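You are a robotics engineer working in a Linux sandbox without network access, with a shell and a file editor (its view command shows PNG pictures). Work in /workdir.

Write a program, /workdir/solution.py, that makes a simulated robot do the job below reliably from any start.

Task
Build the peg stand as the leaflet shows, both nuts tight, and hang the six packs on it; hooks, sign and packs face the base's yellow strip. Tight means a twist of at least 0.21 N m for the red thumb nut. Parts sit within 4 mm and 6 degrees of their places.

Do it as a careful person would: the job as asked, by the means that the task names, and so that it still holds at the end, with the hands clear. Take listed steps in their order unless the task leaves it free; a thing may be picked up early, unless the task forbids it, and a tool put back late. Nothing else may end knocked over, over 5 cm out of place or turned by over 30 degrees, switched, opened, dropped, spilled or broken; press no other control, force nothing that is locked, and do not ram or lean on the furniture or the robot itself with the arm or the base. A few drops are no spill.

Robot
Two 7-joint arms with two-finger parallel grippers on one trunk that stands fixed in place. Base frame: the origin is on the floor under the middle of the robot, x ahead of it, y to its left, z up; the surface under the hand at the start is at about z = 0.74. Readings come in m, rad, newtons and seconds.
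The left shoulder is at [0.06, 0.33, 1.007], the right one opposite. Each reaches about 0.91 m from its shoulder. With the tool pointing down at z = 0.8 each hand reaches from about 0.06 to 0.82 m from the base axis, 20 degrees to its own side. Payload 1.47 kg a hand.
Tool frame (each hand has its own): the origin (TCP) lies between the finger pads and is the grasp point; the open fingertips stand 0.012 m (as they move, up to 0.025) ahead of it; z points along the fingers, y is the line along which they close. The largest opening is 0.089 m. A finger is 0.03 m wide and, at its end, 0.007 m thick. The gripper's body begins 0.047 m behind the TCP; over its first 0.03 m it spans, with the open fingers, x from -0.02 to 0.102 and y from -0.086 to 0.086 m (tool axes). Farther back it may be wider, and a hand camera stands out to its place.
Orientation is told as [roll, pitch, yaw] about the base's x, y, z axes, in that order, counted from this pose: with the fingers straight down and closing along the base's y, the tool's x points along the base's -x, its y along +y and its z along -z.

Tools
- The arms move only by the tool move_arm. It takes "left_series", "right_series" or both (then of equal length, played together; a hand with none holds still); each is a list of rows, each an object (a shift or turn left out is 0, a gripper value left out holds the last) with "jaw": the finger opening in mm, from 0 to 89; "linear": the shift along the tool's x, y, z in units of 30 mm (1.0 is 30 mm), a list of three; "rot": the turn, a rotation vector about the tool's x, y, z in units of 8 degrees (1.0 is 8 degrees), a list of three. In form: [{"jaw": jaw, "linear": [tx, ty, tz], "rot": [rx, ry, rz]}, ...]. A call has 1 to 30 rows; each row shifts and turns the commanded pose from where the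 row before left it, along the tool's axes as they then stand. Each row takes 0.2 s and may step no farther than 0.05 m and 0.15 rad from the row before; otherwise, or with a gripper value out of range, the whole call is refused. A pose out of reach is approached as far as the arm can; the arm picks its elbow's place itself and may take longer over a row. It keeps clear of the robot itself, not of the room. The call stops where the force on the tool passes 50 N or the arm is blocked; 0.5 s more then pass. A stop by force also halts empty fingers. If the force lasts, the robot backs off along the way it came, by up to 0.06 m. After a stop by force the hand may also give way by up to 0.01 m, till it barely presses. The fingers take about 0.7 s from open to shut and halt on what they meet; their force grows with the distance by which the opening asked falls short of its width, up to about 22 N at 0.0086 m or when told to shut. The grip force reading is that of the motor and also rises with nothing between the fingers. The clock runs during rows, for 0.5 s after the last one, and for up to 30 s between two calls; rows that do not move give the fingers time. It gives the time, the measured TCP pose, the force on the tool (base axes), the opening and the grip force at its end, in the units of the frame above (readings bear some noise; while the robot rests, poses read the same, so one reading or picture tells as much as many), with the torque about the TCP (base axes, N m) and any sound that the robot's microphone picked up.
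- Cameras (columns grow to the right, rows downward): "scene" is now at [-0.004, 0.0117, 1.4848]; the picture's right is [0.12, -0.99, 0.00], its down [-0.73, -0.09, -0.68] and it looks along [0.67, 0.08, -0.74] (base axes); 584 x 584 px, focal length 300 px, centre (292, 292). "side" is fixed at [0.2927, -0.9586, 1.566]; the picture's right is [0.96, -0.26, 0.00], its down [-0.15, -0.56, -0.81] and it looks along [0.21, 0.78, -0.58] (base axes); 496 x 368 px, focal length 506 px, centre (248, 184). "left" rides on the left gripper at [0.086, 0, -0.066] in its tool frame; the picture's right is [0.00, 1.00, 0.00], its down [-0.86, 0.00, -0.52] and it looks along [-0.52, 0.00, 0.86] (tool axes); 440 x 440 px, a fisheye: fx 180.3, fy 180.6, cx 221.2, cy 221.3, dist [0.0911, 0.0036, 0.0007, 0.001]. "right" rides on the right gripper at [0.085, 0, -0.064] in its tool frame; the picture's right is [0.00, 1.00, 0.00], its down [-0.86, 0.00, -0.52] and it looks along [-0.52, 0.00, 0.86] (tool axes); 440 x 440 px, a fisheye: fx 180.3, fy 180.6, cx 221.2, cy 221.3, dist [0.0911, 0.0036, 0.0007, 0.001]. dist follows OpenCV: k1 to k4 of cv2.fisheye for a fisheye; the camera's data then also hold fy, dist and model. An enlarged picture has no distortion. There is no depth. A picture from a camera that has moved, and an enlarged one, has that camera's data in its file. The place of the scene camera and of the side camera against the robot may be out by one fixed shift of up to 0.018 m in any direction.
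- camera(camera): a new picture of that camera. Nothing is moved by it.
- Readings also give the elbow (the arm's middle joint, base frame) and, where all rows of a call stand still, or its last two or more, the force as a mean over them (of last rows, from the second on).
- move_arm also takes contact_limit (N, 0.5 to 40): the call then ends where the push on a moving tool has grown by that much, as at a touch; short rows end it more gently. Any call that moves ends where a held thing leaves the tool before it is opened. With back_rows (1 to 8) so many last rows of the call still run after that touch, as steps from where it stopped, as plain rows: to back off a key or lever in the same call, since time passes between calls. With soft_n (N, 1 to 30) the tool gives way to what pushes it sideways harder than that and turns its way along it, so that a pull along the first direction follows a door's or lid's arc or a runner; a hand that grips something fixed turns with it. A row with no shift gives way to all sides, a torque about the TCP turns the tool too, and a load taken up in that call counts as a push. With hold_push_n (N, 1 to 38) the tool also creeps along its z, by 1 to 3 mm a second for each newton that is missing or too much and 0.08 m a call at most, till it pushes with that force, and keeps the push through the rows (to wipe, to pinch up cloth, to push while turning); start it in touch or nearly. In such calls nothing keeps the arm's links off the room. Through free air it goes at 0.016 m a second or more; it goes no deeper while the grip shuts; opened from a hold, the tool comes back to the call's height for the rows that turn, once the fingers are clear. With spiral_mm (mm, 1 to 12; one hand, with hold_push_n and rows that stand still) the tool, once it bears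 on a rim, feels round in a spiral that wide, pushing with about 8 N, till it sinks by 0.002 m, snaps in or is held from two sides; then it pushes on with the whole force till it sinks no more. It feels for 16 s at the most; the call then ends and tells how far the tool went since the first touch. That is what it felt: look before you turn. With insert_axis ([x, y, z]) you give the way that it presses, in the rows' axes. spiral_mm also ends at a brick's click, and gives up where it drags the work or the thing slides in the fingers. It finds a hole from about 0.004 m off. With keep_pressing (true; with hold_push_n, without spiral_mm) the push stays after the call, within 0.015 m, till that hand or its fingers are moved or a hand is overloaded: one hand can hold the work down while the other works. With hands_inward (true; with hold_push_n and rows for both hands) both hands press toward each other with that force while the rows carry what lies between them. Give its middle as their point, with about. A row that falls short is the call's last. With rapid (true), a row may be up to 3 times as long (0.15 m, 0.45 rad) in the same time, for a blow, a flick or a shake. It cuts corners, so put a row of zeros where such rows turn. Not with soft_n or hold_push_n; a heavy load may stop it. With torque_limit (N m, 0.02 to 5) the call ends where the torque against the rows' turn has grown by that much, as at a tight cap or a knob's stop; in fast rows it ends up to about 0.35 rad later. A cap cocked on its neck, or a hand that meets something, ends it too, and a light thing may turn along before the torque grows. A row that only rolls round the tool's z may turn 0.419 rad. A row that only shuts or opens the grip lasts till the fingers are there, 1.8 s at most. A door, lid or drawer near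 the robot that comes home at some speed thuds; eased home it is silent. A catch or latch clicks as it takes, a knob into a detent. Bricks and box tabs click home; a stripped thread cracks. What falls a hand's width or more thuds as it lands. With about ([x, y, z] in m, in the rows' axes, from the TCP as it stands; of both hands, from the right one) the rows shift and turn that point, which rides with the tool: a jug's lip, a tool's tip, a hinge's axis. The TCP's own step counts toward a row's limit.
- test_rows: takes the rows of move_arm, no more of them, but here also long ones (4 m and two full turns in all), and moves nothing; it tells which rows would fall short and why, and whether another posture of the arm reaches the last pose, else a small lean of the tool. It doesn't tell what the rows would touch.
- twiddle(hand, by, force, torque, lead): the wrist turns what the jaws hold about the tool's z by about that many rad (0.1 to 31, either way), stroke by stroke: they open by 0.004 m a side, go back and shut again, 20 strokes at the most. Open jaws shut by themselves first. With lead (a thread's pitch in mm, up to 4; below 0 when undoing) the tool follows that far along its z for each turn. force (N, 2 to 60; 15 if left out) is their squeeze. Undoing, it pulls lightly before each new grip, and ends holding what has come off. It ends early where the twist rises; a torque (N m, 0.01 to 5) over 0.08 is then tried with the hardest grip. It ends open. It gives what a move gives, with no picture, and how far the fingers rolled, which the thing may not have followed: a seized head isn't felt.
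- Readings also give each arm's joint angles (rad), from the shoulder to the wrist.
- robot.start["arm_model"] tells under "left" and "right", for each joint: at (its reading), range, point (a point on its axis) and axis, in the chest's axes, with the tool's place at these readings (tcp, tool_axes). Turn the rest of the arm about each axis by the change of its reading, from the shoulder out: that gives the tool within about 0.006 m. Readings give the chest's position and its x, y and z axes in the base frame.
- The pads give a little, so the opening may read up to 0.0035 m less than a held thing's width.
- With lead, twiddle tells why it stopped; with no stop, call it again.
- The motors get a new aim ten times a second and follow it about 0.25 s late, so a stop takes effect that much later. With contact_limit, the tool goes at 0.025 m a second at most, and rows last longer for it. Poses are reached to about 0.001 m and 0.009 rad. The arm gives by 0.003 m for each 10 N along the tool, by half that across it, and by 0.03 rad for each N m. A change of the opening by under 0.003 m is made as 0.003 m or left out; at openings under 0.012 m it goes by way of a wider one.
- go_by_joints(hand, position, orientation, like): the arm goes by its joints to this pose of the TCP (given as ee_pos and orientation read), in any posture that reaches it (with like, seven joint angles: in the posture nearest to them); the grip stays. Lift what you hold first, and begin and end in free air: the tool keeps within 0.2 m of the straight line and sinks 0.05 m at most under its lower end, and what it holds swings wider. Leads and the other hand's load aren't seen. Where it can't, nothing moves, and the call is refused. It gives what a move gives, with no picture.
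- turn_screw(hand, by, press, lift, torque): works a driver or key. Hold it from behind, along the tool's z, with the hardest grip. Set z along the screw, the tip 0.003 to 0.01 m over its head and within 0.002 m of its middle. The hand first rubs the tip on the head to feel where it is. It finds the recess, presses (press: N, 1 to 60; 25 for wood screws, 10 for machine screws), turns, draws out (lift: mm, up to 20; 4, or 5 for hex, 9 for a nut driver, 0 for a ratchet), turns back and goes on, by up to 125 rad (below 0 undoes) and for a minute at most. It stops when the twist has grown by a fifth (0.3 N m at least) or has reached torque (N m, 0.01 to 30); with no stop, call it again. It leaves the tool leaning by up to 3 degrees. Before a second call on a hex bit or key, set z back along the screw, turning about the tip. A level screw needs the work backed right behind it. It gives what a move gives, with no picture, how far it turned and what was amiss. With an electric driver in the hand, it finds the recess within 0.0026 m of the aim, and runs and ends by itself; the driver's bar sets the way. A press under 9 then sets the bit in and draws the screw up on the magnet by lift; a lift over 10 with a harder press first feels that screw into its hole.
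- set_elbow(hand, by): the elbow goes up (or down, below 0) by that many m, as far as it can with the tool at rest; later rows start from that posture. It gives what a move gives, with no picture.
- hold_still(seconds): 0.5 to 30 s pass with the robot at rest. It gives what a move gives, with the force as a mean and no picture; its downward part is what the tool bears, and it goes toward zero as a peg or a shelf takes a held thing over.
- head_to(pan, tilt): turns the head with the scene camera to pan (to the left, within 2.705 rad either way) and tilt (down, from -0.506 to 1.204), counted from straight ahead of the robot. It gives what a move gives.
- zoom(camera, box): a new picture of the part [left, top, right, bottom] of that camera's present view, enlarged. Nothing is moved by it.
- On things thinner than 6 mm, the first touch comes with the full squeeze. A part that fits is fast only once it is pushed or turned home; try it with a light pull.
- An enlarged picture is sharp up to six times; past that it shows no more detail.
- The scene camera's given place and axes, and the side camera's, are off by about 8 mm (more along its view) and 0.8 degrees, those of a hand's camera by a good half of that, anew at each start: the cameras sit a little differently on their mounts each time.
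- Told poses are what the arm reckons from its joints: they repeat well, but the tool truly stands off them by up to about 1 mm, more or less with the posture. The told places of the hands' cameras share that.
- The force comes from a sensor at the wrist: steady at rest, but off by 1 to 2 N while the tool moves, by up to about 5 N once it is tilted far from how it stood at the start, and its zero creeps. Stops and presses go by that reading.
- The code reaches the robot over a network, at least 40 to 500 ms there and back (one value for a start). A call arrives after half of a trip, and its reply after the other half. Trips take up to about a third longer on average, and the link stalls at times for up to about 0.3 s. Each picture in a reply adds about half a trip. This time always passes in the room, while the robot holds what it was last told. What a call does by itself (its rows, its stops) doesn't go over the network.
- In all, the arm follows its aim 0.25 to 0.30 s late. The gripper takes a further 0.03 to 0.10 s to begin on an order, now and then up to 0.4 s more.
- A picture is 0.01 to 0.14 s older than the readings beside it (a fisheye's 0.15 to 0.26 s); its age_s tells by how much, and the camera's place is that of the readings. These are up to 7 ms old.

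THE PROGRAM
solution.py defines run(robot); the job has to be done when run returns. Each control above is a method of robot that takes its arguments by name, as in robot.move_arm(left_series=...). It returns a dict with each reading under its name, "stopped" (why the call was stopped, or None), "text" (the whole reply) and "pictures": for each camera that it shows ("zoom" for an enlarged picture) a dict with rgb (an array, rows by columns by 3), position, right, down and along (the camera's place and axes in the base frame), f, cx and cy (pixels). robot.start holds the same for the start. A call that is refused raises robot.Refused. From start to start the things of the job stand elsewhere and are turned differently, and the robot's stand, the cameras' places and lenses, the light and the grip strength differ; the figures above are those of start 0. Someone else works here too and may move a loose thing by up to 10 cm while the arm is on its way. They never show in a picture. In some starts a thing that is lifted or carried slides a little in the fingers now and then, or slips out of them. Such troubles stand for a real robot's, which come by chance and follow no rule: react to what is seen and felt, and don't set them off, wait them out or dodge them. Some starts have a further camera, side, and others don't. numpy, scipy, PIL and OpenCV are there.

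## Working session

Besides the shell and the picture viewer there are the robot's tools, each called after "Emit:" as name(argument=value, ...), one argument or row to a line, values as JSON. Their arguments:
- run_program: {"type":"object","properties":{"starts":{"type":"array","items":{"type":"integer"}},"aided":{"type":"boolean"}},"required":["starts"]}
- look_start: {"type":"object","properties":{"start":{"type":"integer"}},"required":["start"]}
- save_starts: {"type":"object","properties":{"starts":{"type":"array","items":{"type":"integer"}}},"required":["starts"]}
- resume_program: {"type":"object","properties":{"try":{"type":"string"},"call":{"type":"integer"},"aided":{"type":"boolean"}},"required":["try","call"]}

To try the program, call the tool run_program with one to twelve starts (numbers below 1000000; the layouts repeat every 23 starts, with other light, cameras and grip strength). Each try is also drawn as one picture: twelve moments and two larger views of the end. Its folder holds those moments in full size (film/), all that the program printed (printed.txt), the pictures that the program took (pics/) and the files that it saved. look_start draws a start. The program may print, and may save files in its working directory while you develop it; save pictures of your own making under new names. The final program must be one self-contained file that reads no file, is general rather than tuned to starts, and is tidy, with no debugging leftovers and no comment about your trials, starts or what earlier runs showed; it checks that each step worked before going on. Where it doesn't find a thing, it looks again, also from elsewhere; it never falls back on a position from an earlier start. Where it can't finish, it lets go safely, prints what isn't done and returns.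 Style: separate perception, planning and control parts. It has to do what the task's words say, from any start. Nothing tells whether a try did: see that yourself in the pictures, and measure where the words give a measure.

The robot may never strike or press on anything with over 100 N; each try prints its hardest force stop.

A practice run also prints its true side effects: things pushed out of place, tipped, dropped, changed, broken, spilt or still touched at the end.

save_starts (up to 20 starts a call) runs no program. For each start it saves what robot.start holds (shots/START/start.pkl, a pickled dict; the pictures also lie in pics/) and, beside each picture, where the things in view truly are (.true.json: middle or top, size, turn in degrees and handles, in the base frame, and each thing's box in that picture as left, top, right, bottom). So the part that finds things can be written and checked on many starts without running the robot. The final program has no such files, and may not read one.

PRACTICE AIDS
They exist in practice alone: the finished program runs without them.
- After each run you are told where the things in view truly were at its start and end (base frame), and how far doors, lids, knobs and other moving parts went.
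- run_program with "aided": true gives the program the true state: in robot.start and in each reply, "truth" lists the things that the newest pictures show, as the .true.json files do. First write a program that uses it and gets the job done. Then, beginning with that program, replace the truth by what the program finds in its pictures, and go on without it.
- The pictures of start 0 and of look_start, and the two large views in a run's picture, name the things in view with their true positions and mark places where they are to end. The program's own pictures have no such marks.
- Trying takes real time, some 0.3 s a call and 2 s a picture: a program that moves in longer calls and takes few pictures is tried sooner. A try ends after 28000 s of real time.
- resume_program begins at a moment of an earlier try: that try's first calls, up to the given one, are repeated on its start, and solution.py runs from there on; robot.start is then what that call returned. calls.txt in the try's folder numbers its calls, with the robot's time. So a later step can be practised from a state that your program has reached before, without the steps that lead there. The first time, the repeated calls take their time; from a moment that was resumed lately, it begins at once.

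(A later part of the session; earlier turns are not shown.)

```bash
cd /workdir && cat src/c_vision.py src/d_world.py
```

```text
# ---------------------------------------------------------------------------
# Perception: pictures and fitting of shapes to their edges
# ---------------------------------------------------------------------------

HUES = {'red': (1, 13), 'wood': (30, 12), 'yellow': (53, 11), 'green': (128, 24), 'blue': (220, 22), 'pink': (335, 14)}
WOBBLE = {'post': 1.0, 'hook': 2.5, 'pack': 2.0, 'nut': 9.0, 'leaflet': 2.0}
SATURATIONS = {'red': 0.45, 'wood': 0.28, 'yellow': 0.5, 'green': 0.36, 'blue': 0.38, 'pink': 0.27}


class Camera:
    """What has been learnt about a camera: the correction of its told pose and its reading of the grey table."""

    def __init__(self, name):
        self.name, self.mount, self.grey = name, np.eye(4), np.full(3, 125.0)


def ramp(values, level, width):
    return np.clip((values - level) / width + 0.5, 0, 1)


def picture_pose(picture):
    axes = np.column_stack([picture[k] for k in ('right', 'down', 'along')])
    return frame(picture['position'], turn(rotvec(axes)))


class View:
    """One pinhole picture. `screens` are the parts of the robot that may hide things in it."""

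    def __init__(self, camera, picture, screens=()):
        self.camera, self.screens = camera, list(screens)
        self.rgb = np.asarray(picture['rgb'], np.uint8)
        self.smooth = cv2.GaussianBlur(self.rgb.astype(np.float32), (0, 0), 0.8)
        self.told = picture_pose(picture)
        self.f = picture['f']
        self.centre = np.array([picture['cx'], picture['cy']]) - 0.5
        self.size = np.array(self.rgb.shape[1::-1])
        self.error = np.eye(4)
        self._colours = {}

    @property
    def pose(self):
        return self.told @ self.camera.mount @ self.error

    def project(self, points):
        points = np.asarray(points)
        x, y, z = apply(inverse(self.pose), points.reshape(-1, 3)).T
        scale = self.f / np.maximum(z, 1e-3)
        return np.stack([x * scale + self.centre[0], y * scale + self.centre[1]], 1).reshape(*points.shape[:-1], 2)

    def shows(self, pixels, margin=2):
        (u, v), (right, bottom) = np.moveaxis(pixels, -1, 0), self.size - 1 - margin
        return (u >= margin) & (v >= margin) & (u < right) & (v < bottom)

    def sample(self, pixels, image=None):
        image = self.smooth if image is None else image
        listed = pixels.reshape(-1, 2).astype(np.float32)
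        padded = np.vstack([listed, np.zeros((-len(listed) % 256 + 256, 2), np.float32)])
        values = cv2.remap(image, padded.reshape(-1, 256, 2), None, cv2.INTER_LINEAR,
                           borderMode=cv2.BORDER_REPLICATE)
        values = values.reshape((-1,) + image.shape[2:])[:len(listed)]
        return values.reshape(pixels.shape[:-1] + image.shape[2:])

    def hsv(self):
        return cv2.split(cv2.cvtColor((self.smooth / self.camera.grey).astype(np.float32), cv2.COLOR_RGB2HSV))

    def colour(self, name):
        """A picture of how clearly each pixel has the named colour, from 0 to 1."""
        if name not in self._colours:
            hue, saturation, value = self.hsv
            dull = 1 - ramp(saturation, 0.24, 0.1)
            if name in HUES:
                middle, width = HUES[name]
                off = np.abs((hue - middle + 180) % 360 - 180)
                share = (1 - ramp(off, width, 6)) * ramp(saturation, SATURATIONS[name], 0.14) * ramp(value, 0.2, 0.1)
            elif name == 'goods':
                share = np.max([self.colour(colour) for colour in COLOURS], 0)
            elif name == 'white':
                share = dull * ramp(value, 1.17, 0.25)
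            elif name == 'black':
                share = (1 - ramp(saturation, 0.4, 0.15)) * (1 - ramp(value, 0.6, 0.15))
            else:
                share = dull * ramp(value, 0.62, 0.1) * (1 - ramp(value, 1.35, 0.2))
            self._colours[name] = share.astype(np.float32)
        return self._colours[name]


def hidden(points, eye, bodies, grow):
    """Which points have one of the bodies between them and the eye."""
    blocked = np.zeros(len(points), bool)
    sight = eye - points
    for body in bodies:
        to_middle = body.middle - points
        share = np.clip((to_middle * sight).sum(1) / (sight ** 2).sum(1), 0, 1)
        if not np.any(np.linalg.norm(to_middle - share[:, None] * sight, axis=1) < body.shape.radius + MM):
            continue
        to_local = inverse(body.pose)
        start = apply(to_local, points)[:, None]
        way = apply(to_local, eye) - start
        way[np.abs(way) < 1e-9] = 1e-9
        near = (body.shape.solids[:, 0] - grow - start) / way
        far = (body.shape.solids[:, 1] + grow - start) / way
        enter, leave = np.minimum(near, far).max(2), np.maximum(near, far).min(2)
        blocked |= ((enter < leave) & (leave > 0) & (enter < 1)).any(1)
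    return blocked


class Outline:
    """The edge points of a body that a view should show, with their normals in the picture."""

    def __init__(self, body, view, others=(), margin=3):
        shape, eye = body.shape, view.pose[:3, 3]
        sideways = np.cross(shape.tangents, apply(inverse(body.pose), eye) - shape.points)
        sideways /= np.linalg.norm(sideways, axis=1, keepdims=True) + 1e-12
        local = shape.points + shape.radii[:, None] * sideways
        world = apply(body.pose, local)
        pixels = view.project(world)
        depth = (world - eye) @ view.pose[:3, 2]
        along = view.project(apply(body.pose, local + 0.1 * MM * shape.tangents)) - pixels
        length = np.linalg.norm(along, axis=1) + 1e-12
        keep = np.flatnonzero(view.shows(pixels, margin) & (depth > 0.02)
                              & (length * depth / view.f > 0.025 * MM))
        keep = keep[~hidden(world[keep], eye, [body], -0.2 * MM)]
        keep = keep[~hidden(world[keep], eye, others, -0.3 * MM)]
        keep = keep[~hidden(world[keep], eye, view.screens, 0.0)]
        self.view, self.index = view, keep
        self.local, self.pixels, self.depth = local[keep], pixels[keep], depth[keep]
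        self.normals = along[keep][:, ::-1] * (1, -1) / length[keep, None]

        self.scale = view.f / np.median(self.depth) if len(keep) else 0.0

    def jacobians(self, pose):
        """How the points move along their normals (px) with a twist of the body and of the camera."""
        to_camera = inverse(self.view.pose) @ pose
        seen = apply(to_camera, self.local)
        pull = np.c_[self.normals, -(self.normals * seen[:, :2]).sum(1) / seen[:, 2]] * self.view.f / seen[:, 2:]
        own = pull @ to_camera[:3, :3]
        return np.c_[own, np.cross(self.local, own)], -np.c_[pull, np.cross(seen, pull)]

    def profiles(self, span):
        """The colour's slope, and how clear an edge that makes, at each pixel within span along the normals."""
        steps = np.arange(-span - 1, span + 2.0)
        lanes = self.normals[:, ::-1] * (1, -1)
        spots = self.pixels[:, None] + steps[None, :, None] * self.normals[:, None]
        colour = sum(self.view.sample(spots + k * lanes[:, None]) for k in (-1.5, 0, 1.5)) / 3
        slope = np.linalg.norm(colour[:, 2:] - colour[:, :-2], axis=2)
        return slope, slope / (slope + 6 + 0.1 * colour[:, 1:-1].mean(2))

    def find_edges(self, reach):
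        """Offset along each normal to the likeliest edge within reach (px), and its clarity."""
        span = int(math.ceil(reach)) + 1
        steps = np.arange(-span, span + 1.0)
        slope, clarity = self.profiles(span)
        peak = (slope[:, 1:-1] >= slope[:, :-2]) & (slope[:, 1:-1] > slope[:, 2:])
        merit = peak * clarity[:, 1:-1] ** 2 * np.exp(-(steps[1:-1] / (reach + 0.5)) ** 2)
        best, rows = merit.argmax(1) + 1, np.arange(len(slope))
        low, top, high = (slope[rows, best + k] for k in (-1, 0, 1))
        offset = steps[best] + np.clip(0.5 * (high - low) / (2 * top - low - high + 1e-6), -1, 1)
        return offset, ramp(clarity[rows, best], 0.5, 0.4) * (merit.max(1) > 0)


def play(x=0.0, y=0.0, z=0.0, roll=0.0, pitch=0.0, yaw=0.0, about=UP):
    """How far a pose may be off (mm, degrees) along and about the axes of a frame, as columns of twists."""
    twists = np.kron(np.eye(2), about[:3, :3])
    twists[:3, 3:] = np.cross(about[:3, 3], about[:3, :3].T).T
    return twists * (x * MM, y * MM, z * MM, roll * DEG, pitch * DEG, yaw * DEG)


def level_play(body, side, height=0.0):
    """Play of a thing that lies or stands somewhere and may be off sideways by so many mm."""
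    yaw, lean = min(side * MM / body.shape.radius / DEG, 12), WOBBLE.get(body.kind, 0.0)
    return play(side, side, height, lean, lean, yaw, frame(body.shape.middle, body.pose[:3, :3].T))


MOUNT_PLAY = play(6, 6, 10, 0.8, 0.8, 0.8)
VIEW_PLAY = play(0.4, 0.4, 0.4, 0.05, 0.05, 0.05)


def fit(bodies, plays, views, others=(), cameras=(), reach=(1.5, 1.0, 0.6, 0.5), view_play=VIEW_PLAY):
    """Moves the bodies, the views and the mounts of the given cameras until the edges match.

    Each is drawn toward its pose at the call, as loosely as its play allows. `reach` is how far edges
    are sought in each round (mm). Gives for each body the share of its edges that was found.
    """
    slots = ([(body, 'pose') for body in bodies] + [(view, 'error') for view in views]
             + [(camera, 'mount') for camera in cameras])
    plays = list(plays) + [view_play] * len(views) + [MOUNT_PLAY] * len(cameras)
    anchors = [body.pose for body in bodies] + [np.eye(4)] * (len(slots) - len(bodies))
    state = np.concatenate([np.linalg.pinv(p) @ twist_between(anchor, getattr(*slot))
                            for p, anchor, slot in zip(plays, anchors, slots)])
    support = np.zeros((len(bodies), 2))
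    for metres in np.array(reach) * MM:
        blocks = []
        support[:] = 0
        for (i, body), (j, view) in itertools.product(enumerate(bodies), enumerate(views, len(bodies))):
            line = Outline(body, view, [b for b in list(bodies) + list(others) if b is not body])
            if len(line.index) < 4:
                continue
            pixels = max(metres * line.scale, 1.5)
            offset, clarity = line.find_edges(pixels)
            by_body, by_camera = line.jacobians(body.pose)
            columns = [(i, by_body), (j, by_camera)]
            columns += [(k, by_camera) for k, slot in enumerate(slots) if slot[0] is view.camera]
            jacobian = np.zeros((len(offset), len(state)))
            for k, part in columns:
                jacobian[:, 6 * k:6 * k + 6] = part @ plays[k]
            weight = clarity / (0.25 + (0.15 * MM * line.scale) ** 2) * min(1.0, 40 / len(offset))
            blocks.append((jacobian, offset, weight, np.full(len(offset), max(pixels / 3, 0.6))))
            found = (clarity > 0.25) & (np.abs(offset) < max(1.3, 0.5 * MM * line.scale))
            support[i] += found.sum(), len(found)
        if not blocks:
            break
        jacobian, offset, weight, spread = (np.concatenate(part) for part in zip(*blocks))
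        step = np.zeros(len(state))
        for widen in (2.0, 1.4, 1.0, 1.0):
            robust = weight / (1 + ((offset - jacobian @ step) / (widen * spread)) ** 2) ** 2
            normal = jacobian.T @ (jacobian * robust[:, None]) + np.eye(len(state))
            step = np.linalg.solve(normal, jacobian.T @ (robust * offset) - state)
        state += step
        for slot, p, part in zip(slots, plays, step.reshape(-1, 6)):
            setattr(*slot, nudged(getattr(*slot), p @ part))
    return support[:, 0] / np.maximum(support[:, 1], 12)


def likeness(shape, poses, views, others=None):
    """How well the colours in the views agree with the shape at each pose, up to 1.

    With `others`, marks that they or the robot hide at the first pose are left out.
    """
    poses = np.reshape(poses, (-1, 4, 4)).astype(np.float32)
    if not shape.marks:
        return np.zeros(len(poses))
    colours, points, weights, faces, other_faces = (np.array(column) for column in zip(*shape.marks))
    always = ~faces.any(1)
    signed = np.column_stack([np.maximum(weights, 0), np.maximum(-weights, 0)])
    found, sought = np.zeros((2, len(poses), 2))
    for view, first in itertools.product(views, range(0, len(poses), 4000)):
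        part = slice(first, first + 4000)
        axes, places = poses[part, :3, :3], poses[part, :3, 3]
        pixels = view.project(points @ axes.swapaxes(1, 2) + places[:, None])
        to_eye = np.einsum('nij,ni->nj', axes, view.pose[:3, 3] - places) - shape.middle
        counted = view.shows(pixels) & (always | ((to_eye @ faces.T > 0) != (to_eye @ other_faces.T > 0)))
        if others is not None:
            counted &= ~hidden(apply(poses[0], points), view.pose[:3, 3], list(others) + view.screens, -MM)
        shown = np.zeros(counted.shape)
        for name in set(colours):
            shown[:, colours == name] = view.sample(pixels[:, colours == name], view.colour(name))
        found[part] += (shown * counted) @ signed
        sought[part] += counted @ signed
    return found / np.maximum(sought, 0.3 * signed.sum(0) + 1e-9) @ (1.0, -0.8)


SCATTER = np.vstack([np.zeros(6), np.random.default_rng(0).uniform(-1, 1, (2500, 6))])


def snap(body, freedom, views, others=(), rounds=3):
    """Tries poses all over the freedom, then ever closer round the best, and moves the body there."""
    others = [b for b in others if b is not body]
    for shrink in 0.4 ** np.arange(rounds):
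        twists = shrink * SCATTER @ freedom.T
        merit, total = np.zeros(len(twists)), 1e-9
        for view in views:
            line = Outline(body, view, others)
            if len(line.index) < 4:
                continue
            moves = twists @ line.jacobians(body.pose)[0].T
            span = int(min(np.abs(moves).max(), 120)) + 2
            blur = max(moves.std() / 6, 1.0)
            profile = ramp(line.profiles(span)[1], 0.5, 0.4).astype(np.float32)
            profile = cv2.dilate(profile, np.ones((1, 2 * int(blur / 2) + 1), np.uint8))
            profile = cv2.GaussianBlur(profile, (2 * int(1.5 * blur) + 1, 1), blur / 2)
            columns = np.clip(np.rint(moves).astype(int) + span, 0, 2 * span)
            merit += profile[np.arange(len(profile)), columns].sum(1)
            total += len(profile)
        poses = np.tile(np.eye(4), (len(twists), 1, 1))
        poses[:, :3, :3], poses[:, :3, 3] = turn(twists[:, 3:]), twists[:, :3]
        poses = body.pose @ poses
        merit = merit / total - 0.01 * shrink * (SCATTER ** 2) @ freedom.any(0)
        best = np.argsort(-merit)[:400]
        body.pose = poses[best[np.argmax(merit[best] + 0.5 * likeness(body.shape, poses[best], views, others))]]


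def learn_grey(views, points):
    """Sets the camera's grey from the dull colours at these points of the table."""
    pixels = [view.project(points) for view in views]
    colours = np.vstack([view.sample(p[view.shows(p)]) for view, p in zip(views, pixels)])
    colours = colours[np.ptp(colours, axis=1) < 0.25 * colours.max(1)]
    order = np.argsort(colours.sum(1))
    views[0].camera.grey = np.median(colours[order[len(order) // 2:len(order) * 3 // 4]], axis=0)


def grid(xs, ys, step):
    x, y = np.meshgrid(np.arange(*xs, step), np.arange(*ys, step), indexing='ij')
    return np.stack([x.ravel(), y.ravel(), np.full(x.size, TABLE_Z)], 1)


def vote(shape, view, places, rests, claimed, count):
    """The likeliest distinct poses of a shape that rests at one of the places, but not in claimed pixels."""
    main = np.array([mark.point for mark in shape.marks if mark.weight > 0 and mark.colour == shape.colour])
    free = view.colour(shape.colour) * ~claimed
    steps = 4 * int(np.clip(shape.radius / 0.007, 4, 24))
    poses = [np.zeros((0, 4, 4))]
    size = 1 + 2 * int(0.4 * np.ptp(main, axis=0).max() * view.f / np.linalg.norm(view.pose[:3, 3] - places.mean(0)))
    around = cv2.blur(free, (size, size))
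    for rest in rests:
        repeats = shape.folds if abs(rest[2, 2]) > 0.99 else 1
        near = places[view.sample(view.project(places + apply(rest, main).mean(0) * EZ), around) > 0.03]
        for yaw in np.arange(steps // repeats) * 2 * math.pi / steps:
            turned = spin(EZ, yaw) @ rest
            pixels = view.project(near[:, None] + apply(turned, main[np.linspace(0, len(main) - 1, 7).astype(int)]))
            likely = near[(view.sample(pixels, free) * view.shows(pixels)).mean(1) > 0.45]
            poses.append(moved(np.tile(turned, (len(likely), 1, 1)), likely))
    poses = np.concatenate(poses)
    merit, chosen = likeness(shape, poses, [view]), []
    middles = poses[:, :3, :3] @ shape.middle + poses[:, :3, 3]
    while len(chosen) < count and len(poses) and merit.max() > 0.2:
        best = merit.argmax()
        chosen.append(poses[best])
        if shape.folds > 4:
            alike = poses[:, :3, 2] @ poses[best, :3, 2] > 0.85
        else:
            alike = np.einsum('nij,ij->n', poses[:, :3, :3], poses[best, :3, :3]) > 2.4
        merit[alike & (np.linalg.norm(middles - middles[best], axis=1) < 0.025)] = 0
    return chosen


def silhouettes(view, bodies):
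    """The pixels that the bodies cover."""
    mask = np.zeros(view.rgb.shape[:2], np.uint8)
    for body in bodies:
        corners = apply(body.pose, body.shape.corners()).reshape(-1, 8, 3)
        for box in corners[((corners - view.pose[:3, 3]) @ view.pose[:3, 2]).min(1) > 0.01]:
            cv2.fillConvexPoly(mask, cv2.convexHull(np.rint(view.project(box)).astype(np.int32)), 1)
    return mask > 0


def locate(shape, guess, views, others, side, height=0.0):
    """A body of this shape fitted to the views near the guess, and how well it matches them, up to 1."""
    body = Body(shape, guess)
    snap(body, level_play(body, side, height), views, others)
    support = fit([body], [level_play(body, side / 2, height / 2)], views, others, view_play=play())[0]
    if not shape.marks:
        return body, support
    return body, (support + 2 * likeness(shape, body.pose, views, others)[0]) / 3


# ---------------------------------------------------------------------------
# Perception: what stands where
# ---------------------------------------------------------------------------

FIXTURES = ('board', 'tray', 'leaflet')
FLOORS = {'board': 12 * MM, 'tray': 4 * MM, 'base': SOCKET_FLOOR * MM}
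HOMES = {'post': ('board', [mm(x, 80, 12) for x in (-45, 45)]),
         'hook': ('board', [mm(x, 0, 43) for x in (-60, 0, 60)]),
         'pack': ('tray', [mm(x, y, 4) for x, y in TRAY_PLACES])}
WORK_AREA = ((0.2, 0.95), (-0.6, 0.62))
FOUND = 0.5


class Mishap(Exception):
    """A step did not go as planned; the scene has to be looked at anew."""


class World:
    """What is known about the things on the table."""

    def __init__(self):
        self.bodies, self.front = [], WORK_AREA[0][0]

    def one(self, kind):
        return next((body for body in self.bodies if body.kind == kind), None)

    def mounted(self, slot):
        if not slot.hosts:
            return self.one('base')
        return next((body for body in self.bodies if body.slot is slot), None)

    def loose(self, shape):
        return [body for body in self.bodies if body.shape is shape and body.slot is None]

    def others(self, *left_out):
        return [body for body in self.bodies if body not in left_out]

    def forget(self, body):
        self.bodies = self.others(body)

    def lacks(self, shape):
        wanted = max(1, sum(slot.shape is shape for slot in STEPS))
        return wanted - sum(body.shape is shape for body in self.bodies)

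    def put_base(self, pose):
        """Moves the base together with all that is mounted on it."""
        base = self.one('base')
        shift = pose @ inverse(base.pose)
        for body in self.bodies:
            if body is base or body.slot:
                body.pose = shift @ body.pose

    def goal(self, slot):
        """Where a slot's part belongs, going by the parts that carry it."""
        hosts = [self.mounted(host) for host in slot.hosts]
        if hosts[0].kind != 'post':
            return hosts[0].pose @ inverse(slot.hosts[0].pose) @ slot.pose
        studs = np.array([apply(post.pose, (STUD_TIP - SOCKET_FLOOR - 8) * MM * EZ) for post in hosts])
        across = studs[1] - studs[0] if len(studs) > 1 else self.one('base').pose[:3, 0]
        return flat(*studs.mean(0)[:2], TABLE_Z + slot.pose[2, 3], math.atan2(across[1], across[0]))

    def homes(self, shape):
        """The places in which a part of this kind is supplied."""
        kind, places = HOMES.get(shape.kind, (None, ()))
        holder = self.one(kind)
        if holder is None:
            return []
        return [holder.pose @ place @ spin(EZ, math.pi * k) for place in places for k in range(holder.shape.folds)]

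    def on_floor(self, points):
        """The points set onto the table, or onto the board, tray or base where these cover it."""
        points = np.array(points)
        points[:, 2] = TABLE_Z
        for body in self.bodies:
            if body.kind in FLOORS:
                local = apply(inverse(body.pose), points)[:, :2]
                low, high = body.shape.solids[0, :, :2]
                points[np.all((local > low) & (local < high), 1), 2] += FLOORS[body.kind]
        return points


class Survey:
    """Brings the world up to date from a picture of much of the table."""

    def __init__(self, world, view):
        self.world, self.view = world, view

    def run(self):
        self.track()
        for kind in ('base', *FIXTURES):
            self.seek(SHAPES[kind], self.votes)
        parts = [*PACKS.values(), *(SHAPES[kind] for kind in ('bar', 'sign', 'post', 'hook', 'nut'))]
        for guesses, shape in itertools.product((self.homes, self.homes, self.votes), parts):
            self.seek(shape, guesses)

    def exposed(self, body):
        """The share of a body that the picture should show."""
        points = apply(body.pose, body.shape.points[::4])
        screens = self.world.others(body) + self.view.screens
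        return np.mean(self.view.shows(self.view.project(points))
                       & ~hidden(points, self.view.pose[:3, 3], screens, -MM))

    def track(self):
        """Follows things that have shifted a little, and forgets those that are gone from their places."""
        for body in list(self.world.bodies):
            if body.slot is not None or self.exposed(body) < 0.5:
                continue
            seen, merit = locate(body.shape, body.pose, [self.view], self.world.others(body), 7)
            if merit < 0.7 * FOUND:
                self.world.forget(body)
            elif merit > FOUND and np.abs(seen.corners - body.corners).max() > 5 * MM and body.kind != 'nut':
                if body.kind == 'base':
                    self.world.put_base(seen.pose)
                body.pose = seen.pose

    def seek(self, shape, guesses):
        """Adds missing things of a shape from among the guessed poses."""
        if self.world.lacks(shape) > 0:
            found = [locate(shape, guess, [self.view], self.world.bodies, 10)
                     for guess in guesses(shape) if self.has_room(Body(shape, guess), 12 * MM)]
            for body, merit in sorted(found, key=lambda pair: -pair[1]):
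                if merit > FOUND and self.world.lacks(shape) > 0 and self.has_room(body, 6 * MM):
                    self.world.bodies.append(body)

    def has_room(self, body, overlap):
        """Whether the body could be there without sticking in another thing."""
        others = [other for other in self.world.bodies if (body.kind, other.kind) != ('post', 'board')]
        return body.clearance(others) > -overlap and all(
            np.linalg.norm(other.middle - body.middle) > 0.015 for other in others)

    def homes(self, shape):
        homes = self.world.homes(shape)
        if shape.kind != 'pack':
            return homes
        return [home for home in homes if likeness(shape, home, [self.view], self.world.bodies)[0] > 0.2]

    def votes(self, shape):
        if not shape.marks:
            return []
        large = shape.kind in FIXTURES or shape.kind == 'base'
        xs, ys = WORK_AREA
        places = grid((xs[0], xs[1] + 0.2 * large), ys, (12 if large else 4 if shape.kind == 'nut' else 6) * MM)
        claims = [body for body in self.world.bodies if body.kind not in FLOORS or body.shape.colour == shape.colour]
        poses = vote(shape, self.view, places if large else self.world.on_floor(places), shape.rests + shape.leans,
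                     silhouettes(self.view, claims + self.view.screens), 4 + 4 * (shape.kind == 'nut'))
        return poses + [pose @ spin(EZ, math.pi) for pose in poses[:1] if shape.kind == 'sign']

    def find_front_edge(self):
        """Sets how near to the robot the table reaches."""
        nearest = min(body.corners[:, 0].min() for body in self.world.bodies)
        for x in np.arange(nearest, WORK_AREA[0][0], -0.004):
            pixels = self.view.project(grid((x, x + MM), (-0.25, 0.25), 0.005))
            if x < nearest - 0.012 and self.view.sample(pixels, self.view.colour('table')).mean() < 0.7:
                break
            nearest = x if x < nearest - 0.012 else nearest
        self.world.front = nearest
```

```bash
cd /workdir && cat src/e_observer.py src/g_control.py
```

```text
class Observer:
    """Takes the pictures and measures things in them."""

    def __init__(self, rig, world):
        self.rig, self.world = rig, world
        self.cameras = {name: Camera(name) for name in ('scene', 'left', 'right')}
        self.overview = None

    def hand_view(self, arm, points, margin):
        """An enlarged picture of the points from a hand's camera, or None if they lie outside its field."""
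        camera, lens = self.cameras[arm.name], arm.lens
        local = apply(inverse(arm.pose @ arm.eye @ camera.mount), np.reshape(points, (-1, 3)))
        sideways = np.linalg.norm(local[:, :2], axis=1, keepdims=True) + 1e-9
        angle = np.arctan2(sideways, local[:, 2:])
        bent = angle * np.polyval([*lens['dist'][::-1], 1], np.minimum(angle, 1.2) ** 2)
        if angle.min() > 62 * DEG:
            return None
        pixels = lens['f'] * bent * local[:, :2] / sideways + (lens['cx'], lens['cy'])
        size = lens['rgb'].shape[0]
        box = square_box(pixels, size, lens['f'] * margin / np.linalg.norm(local, axis=1).min(), 0.3 * size, 0.1 * size)
        fingers = Body(hand_shape(round(arm.width), whole=False), arm.pose)
        return View(camera, self.rig.zoom(arm.name, box), [fingers])

    def scene_view(self, point, margin):
        """An enlarged picture of a point from the head, or None if the robot is in the way."""
        eye, screens = self.overview.pose[:3, 3], self.rig.limbs()
        if hidden(np.array([point]), eye, screens, 0.0)[0]:
            return None
        size = self.overview.size[0]
        box = square_box(self.overview.project([point]), size, self.overview.f * margin / np.linalg.norm(eye - point))
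        return View(self.cameras['scene'], self.rig.zoom('scene', box), screens)

    def table_view(self):
        """The whole work area, put together from two enlarged pictures."""
        if self.overview is None:
            self.overview = View(self.cameras['scene'], self.rig.picture('scene'))
        (near, far), _ = WORK_AREA
        (u, top), (_, bottom) = self.overview.project([(far, 0, TABLE_Z + 0.15), (near, 0, TABLE_Z)])
        side = min(bottom - top, self.overview.size[0] / 2.2)
        left, right = (self.rig.zoom('scene', (x, top, x + side, top + side)) for x in (u - side, u))
        rgb = np.hstack([left['rgb'], right['rgb']])
        return View(self.cameras['scene'], {**left, 'rgb': rgb}, self.rig.limbs())

    def first_survey(self):
        """Finds things roughly, while the cameras' mounts are not known yet."""
        view = self.table_view()
        learn_grey([view], grid((0.45, 0.8), (-0.25, 0.25), 0.01))
        Survey(self.world, view).run()
        return view

    def calibrate(self, table_view, hand_views):
        """Learns how each camera truly sits from what they all see of the base, and finds things anew."""
        base = self.world.one('base')
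        for name in ('left', 'right'):
            learn_grey([view for view in hand_views if view.camera.name == name],
                       base.position + grid((-0.3, 0.15), (-0.25, 0.25), 0.01) * (1, 1, 0))
        for view in hand_views:
            seen, others = base.at(base.pose), self.world.others(base)
            snap(seen, play(35, 35, yaw=3), [view], others)
            snap(seen, play(5, 5, 12, 1, 1, 1), [view], others)
            fit([seen], [play(10, 10, 10, 1, 1, 1)], [view], others, reach=(3, 2, 1, 1), view_play=play())
            view.error = inverse(view.pose) @ base.pose @ inverse(seen.pose) @ view.pose
        views, cameras = [table_view, *hand_views], list(self.cameras.values())
        fit([base], [play(30, 30, yaw=3)], views, self.world.others(base), cameras, reach=(1.5, 1.5, 1, 1))
        for _ in range(2):
            self.world.bodies = [base]
            Survey(self.world, table_view).run()
            marks = [body for body in self.world.bodies if body.kind in ('base', 'bar', 'sign', 'board')]
            support = fit(marks, [level_play(body, 6) for body in marks], views, self.world.others(*marks), cameras,
                          reach=(3, 2, 1.2, 0.8, 0.6))
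        Survey(self.world, table_view).find_front_edge()
        return support[0] > 0.35

    def survey(self):
        Survey(self.world, self.table_view()).run()

    def search(self, arm, point):
        """Looks for missing things round a point with a hand's camera."""
        Survey(self.world, self.hand_view(arm, point, 0.2)).run()

    def close_views(self, arm, points, margin):
        """Pictures of each point from the hand and from the head, as far as they see it."""
        views = [view for point in points
                 for view in (self.hand_view(arm, point, margin), self.scene_view(point, margin))]
        return [view for view in views if view]

    def inspect(self, arm, body):
        """Measures a loose thing from close by. Gives how far it is from where it was thought to be."""
        views = [view for view in [self.hand_view(arm, body.corners, 0.014)] if view]
        guesses = [body.pose]
        if body.kind == 'nut' and views:
            views += [view for view in [self.scene_view(body.middle, 0.03)] if view]
            places = self.world.on_floor(body.middle + grid((-0.02, 0.02), (-0.02, 0.02), 2 * MM) * (1, 1, 0))
            guesses += vote(body.shape, views[0], places, body.shape.rests + body.shape.leans,
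                            silhouettes(views[0], views[0].screens), 6)
        found = [locate(body.shape, guess, views, self.world.others(body), 8, 0.5) for guess in guesses]
        seen, merit = max(found, key=lambda pair: pair[1])
        if merit < 0.8 * FOUND:
            self.world.forget(body)
            raise Mishap(f'the {body.kind} is not where it was')
        before, body.pose = body.pose, seen.pose
        return before

    def examine(self, arm, views, slide):
        """Measures how the held thing sits in the fingers, given that it may have slid by so many mm."""
        held = arm.held
        pads = inverse(held.pose) @ arm.pose @ mm(z=fingertip(arm.grip.width) - 6)
        gravity = play(z=slide, about=frame(axes=held.pose[:3, :3].T))
        loose = play(3, 0.3, 0, 0.4, 6, 0.4, pads) + gravity
        snap(held, loose, views, self.world.bodies)
        support = fit([held], [0.4 * loose], views, self.world.others(held))[0]
        arm.offset = inverse(arm.pose) @ held.pose
        return support

    def align(self, arm, slot):
        """Measures a slot's seat and the held part together. Gives the pose in which the part belongs."""
        goal = self.world.goal(slot)
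        views = self.close_views(arm, apply(goal, slot.foci), 0.04)
        hosts = [self.world.mounted(host) for host in slot.hosts]
        self.examine(arm, views, 14)
        seat, others = Body(slot.seat, goal), self.world.others(*hosts)
        snap(seat, level_play(seat, 7), views, others)
        measured = [host.at(seat.pose @ inverse(goal) @ host.pose) for host in hosts]
        support = fit(measured, [level_play(host, 2, 0.3) for host in measured], views, others)
        if support.mean() < 0.25:
            raise Mishap(f'the place of the {slot.name} is not to be seen')
        for host, seen in zip(hosts, measured):
            if host.kind == 'base':
                self.world.put_base(seen.pose)
            host.pose = seen.pose
        return self.world.goal(slot)

    def confirm(self, arm, part, slot):
        """Whether the part that was let go sits in its slot."""
        goal = self.world.goal(slot)
        views = self.close_views(arm, [apply(goal, part.shape.middle)], min(part.shape.radius + 0.015, 0.16))
        seen, merit = locate(part.shape, goal, views, self.world.others(part), 6, 2)
        part.pose = seen.pose
        return merit > 0.7 * FOUND and np.linalg.norm(seen.middle - apply(goal, part.shape.middle)) < 5 * MM


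def square_box(pixels, size, margin, largest=math.inf, border=0.0):
    """A square round the pixels that lies inside the border of a picture of this size."""
    low, high = np.clip([pixels.min(0), pixels.max(0)], border, size - border)
    half = float(np.clip((high - low).max() / 2 + margin, size / 12, min(largest, size / 2 - border)))
    middle = np.clip((low + high) / 2, half + border, size - half - border)
    return (*(middle - half), *(middle + half))


# ---------------------------------------------------------------------------
# Control: the robot
# ---------------------------------------------------------------------------

ROW_SHIFT, ROW_TURN, ROWS_PER_CALL = 0.030, 8 * DEG, 30
FREE_STEP, CARRY_STEP, FINE_STEP = 0.045, 0.028, 0.005


def rows_through(poses, step):
    """Rows that lead from the first pose through the others; poses that lie close together share a row."""
    rows, last = [], poses[0]
    for pose, following in zip(poses[1:], [*poses[2:], None]):
        if following is not None and step > FINE_STEP and np.all(np.array(gap(last, following)) < (step, 0.145)):
            continue
        distance, angle = gap(last, pose)
        count = max(1, math.ceil(distance / step), math.ceil(angle / 0.145))
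        for k in range(count):
            twist = twist_between(blend(last, pose, k / count), blend(last, pose, (k + 1) / count))
            rows.append({'linear': (twist[:3] / ROW_SHIFT).tolist(), 'rot': (twist[3:] / ROW_TURN).tolist()})
        last = pose
    return rows


class Rig:
    """The robot and its latest readings."""

    def __init__(self, robot):
        self.robot, self.readings = robot, dict(robot.start)
        self.arms = [Arm(self, 'left', 1), Arm(self, 'right', -1)]

    def call(self, control, **arguments):
        """Works a control. Gives why it stopped, or an empty text."""
        reply = getattr(self.robot, control)(**arguments)
        self.readings.update(reply)
        for arm in self.arms:
            if arm.held:
                arm.held.pose = arm.pose @ arm.offset
        return reply['stopped'] or ''

    def play(self, series, **options):
        """Plays rows, given by arm, in as many calls as they need."""
        for first in range(0, max(map(len, series.values())), ROWS_PER_CALL):
            stop = self.call('move_arm', **options, **{
                arm.name + '_series': rows[first:first + ROWS_PER_CALL] for arm, rows in series.items()})
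            if stop:
                return stop
        return ''

    def picture(self, camera):
        return self.robot.camera(camera=camera)['pictures'][camera]

    def zoom(self, camera, box):
        return self.robot.zoom(camera=camera, box=[float(edge) for edge in box])['pictures']['zoom']

    def limbs(self):
        return [body for arm in self.arms for body in arm.limbs()]


class Arm:
    """One arm with its gripper, and what it holds: the body, the grip and the body's pose in the tool frame."""

    def __init__(self, rig, name, sign):
        self.rig, self.name, self.sign = rig, name, sign
        self.held = self.grip = self.offset = None
        start = rig.readings
        self.shoulder = np.array(start['chest position']) + start['arm_model'][name]['point'][1]
        self.lens = start['pictures'][name]
        self.eye = inverse(self.pose) @ picture_pose(self.lens)

    def reading(self, name):
        return np.array(self.rig.readings[f'{self.name}_{name}'], float)

    @property
    def pose(self):
        axes = Rotation.from_euler('xyz', self.reading('orientation')).as_matrix() @ FINGERS_DOWN
        return frame(self.reading('ee_pos'), axes)

    @property
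    def width(self):
        return float(np.clip(self.reading('grip_width') / MM, 0, 89))

    @property
    def last_joint(self):
        return self.reading('joint angles')[6]

    @property
    def hand(self):
        return Body(hand_shape(round(self.width)), self.pose)

    def limbs(self):
        """The hand, the forearm and the upper arm."""
        joints = [self.pose[:3, 3] - WRIST_BACK * self.pose[:3, 2], self.reading('elbow'), self.shoulder]
        bodies = [self.hand]
        for a, b in zip(joints, joints[1:]):
            x = unit(b - a)
            y = unit(np.cross(EZ + 0.01 * EX, x))
            link = block('link', (-40, np.linalg.norm(b - a) / MM + 40), (-60, 60), (-65, 65))
            bodies.append(Body(link, frame(a, np.column_stack([x, y, np.cross(x, y)]))))
        return bodies

    def move(self, *poses, step=FINE_STEP, **options):
        return self.rig.play({self: rows_through([self.pose, *poses], step)}, **options)

    def can_follow(self, poses):
        """Asks the robot whether the arm reaches all along a way."""
        picks = np.unique(np.linspace(0, len(poses) - 1, ROWS_PER_CALL + 1).round().astype(int))
        way = [self.pose] + [poses[k] for k in picks[1:]]
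        twists = [twist_between(a, b) for a, b in zip(way, way[1:])]
        rows = [{'linear': (t[:3] / ROW_SHIFT).tolist(), 'rot': (t[3:] / ROW_TURN).tolist()} for t in twists]
        reply = self.rig.robot.test_rows(**{self.name + '_series': rows})
        return not any('fall short' in key for key in reply)

    def settle(self, pose, **options):
        """Moves to a pose close by and corrects what is left over."""
        for _ in range(3):
            distance, angle = gap(self.pose, pose)
            if distance < 0.6 * MM and angle < 0.6 * DEG:
                break
            stop = self.move(pose, **options)
            if stop:
                return stop
        return ''

    def set_jaw(self, opening):
        return self.rig.play({self: [{'jaw': float(opening)}]})

    def take(self, body, grip):
        self.held, self.grip, self.offset = body, grip, inverse(grip.pose)
        body.pose = self.pose @ self.offset

    def grips_well(self):
        return abs(self.width - self.grip.width) < 1.3

    def grips_anything(self):
        return self.width > self.grip.squeeze + 1.3

    def let_go(self):
        self.set_jaw(self.grip.opening)
        self.held = None

    def feel_in(self, push, radius):
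        """Presses down and feels round for the hole."""
        down = self.pose[:3, :3].T @ -EZ
        return self.rig.play({self: [{}] * 6}, hold_push_n=push, spiral_mm=radius, insert_axis=down.tolist())
```

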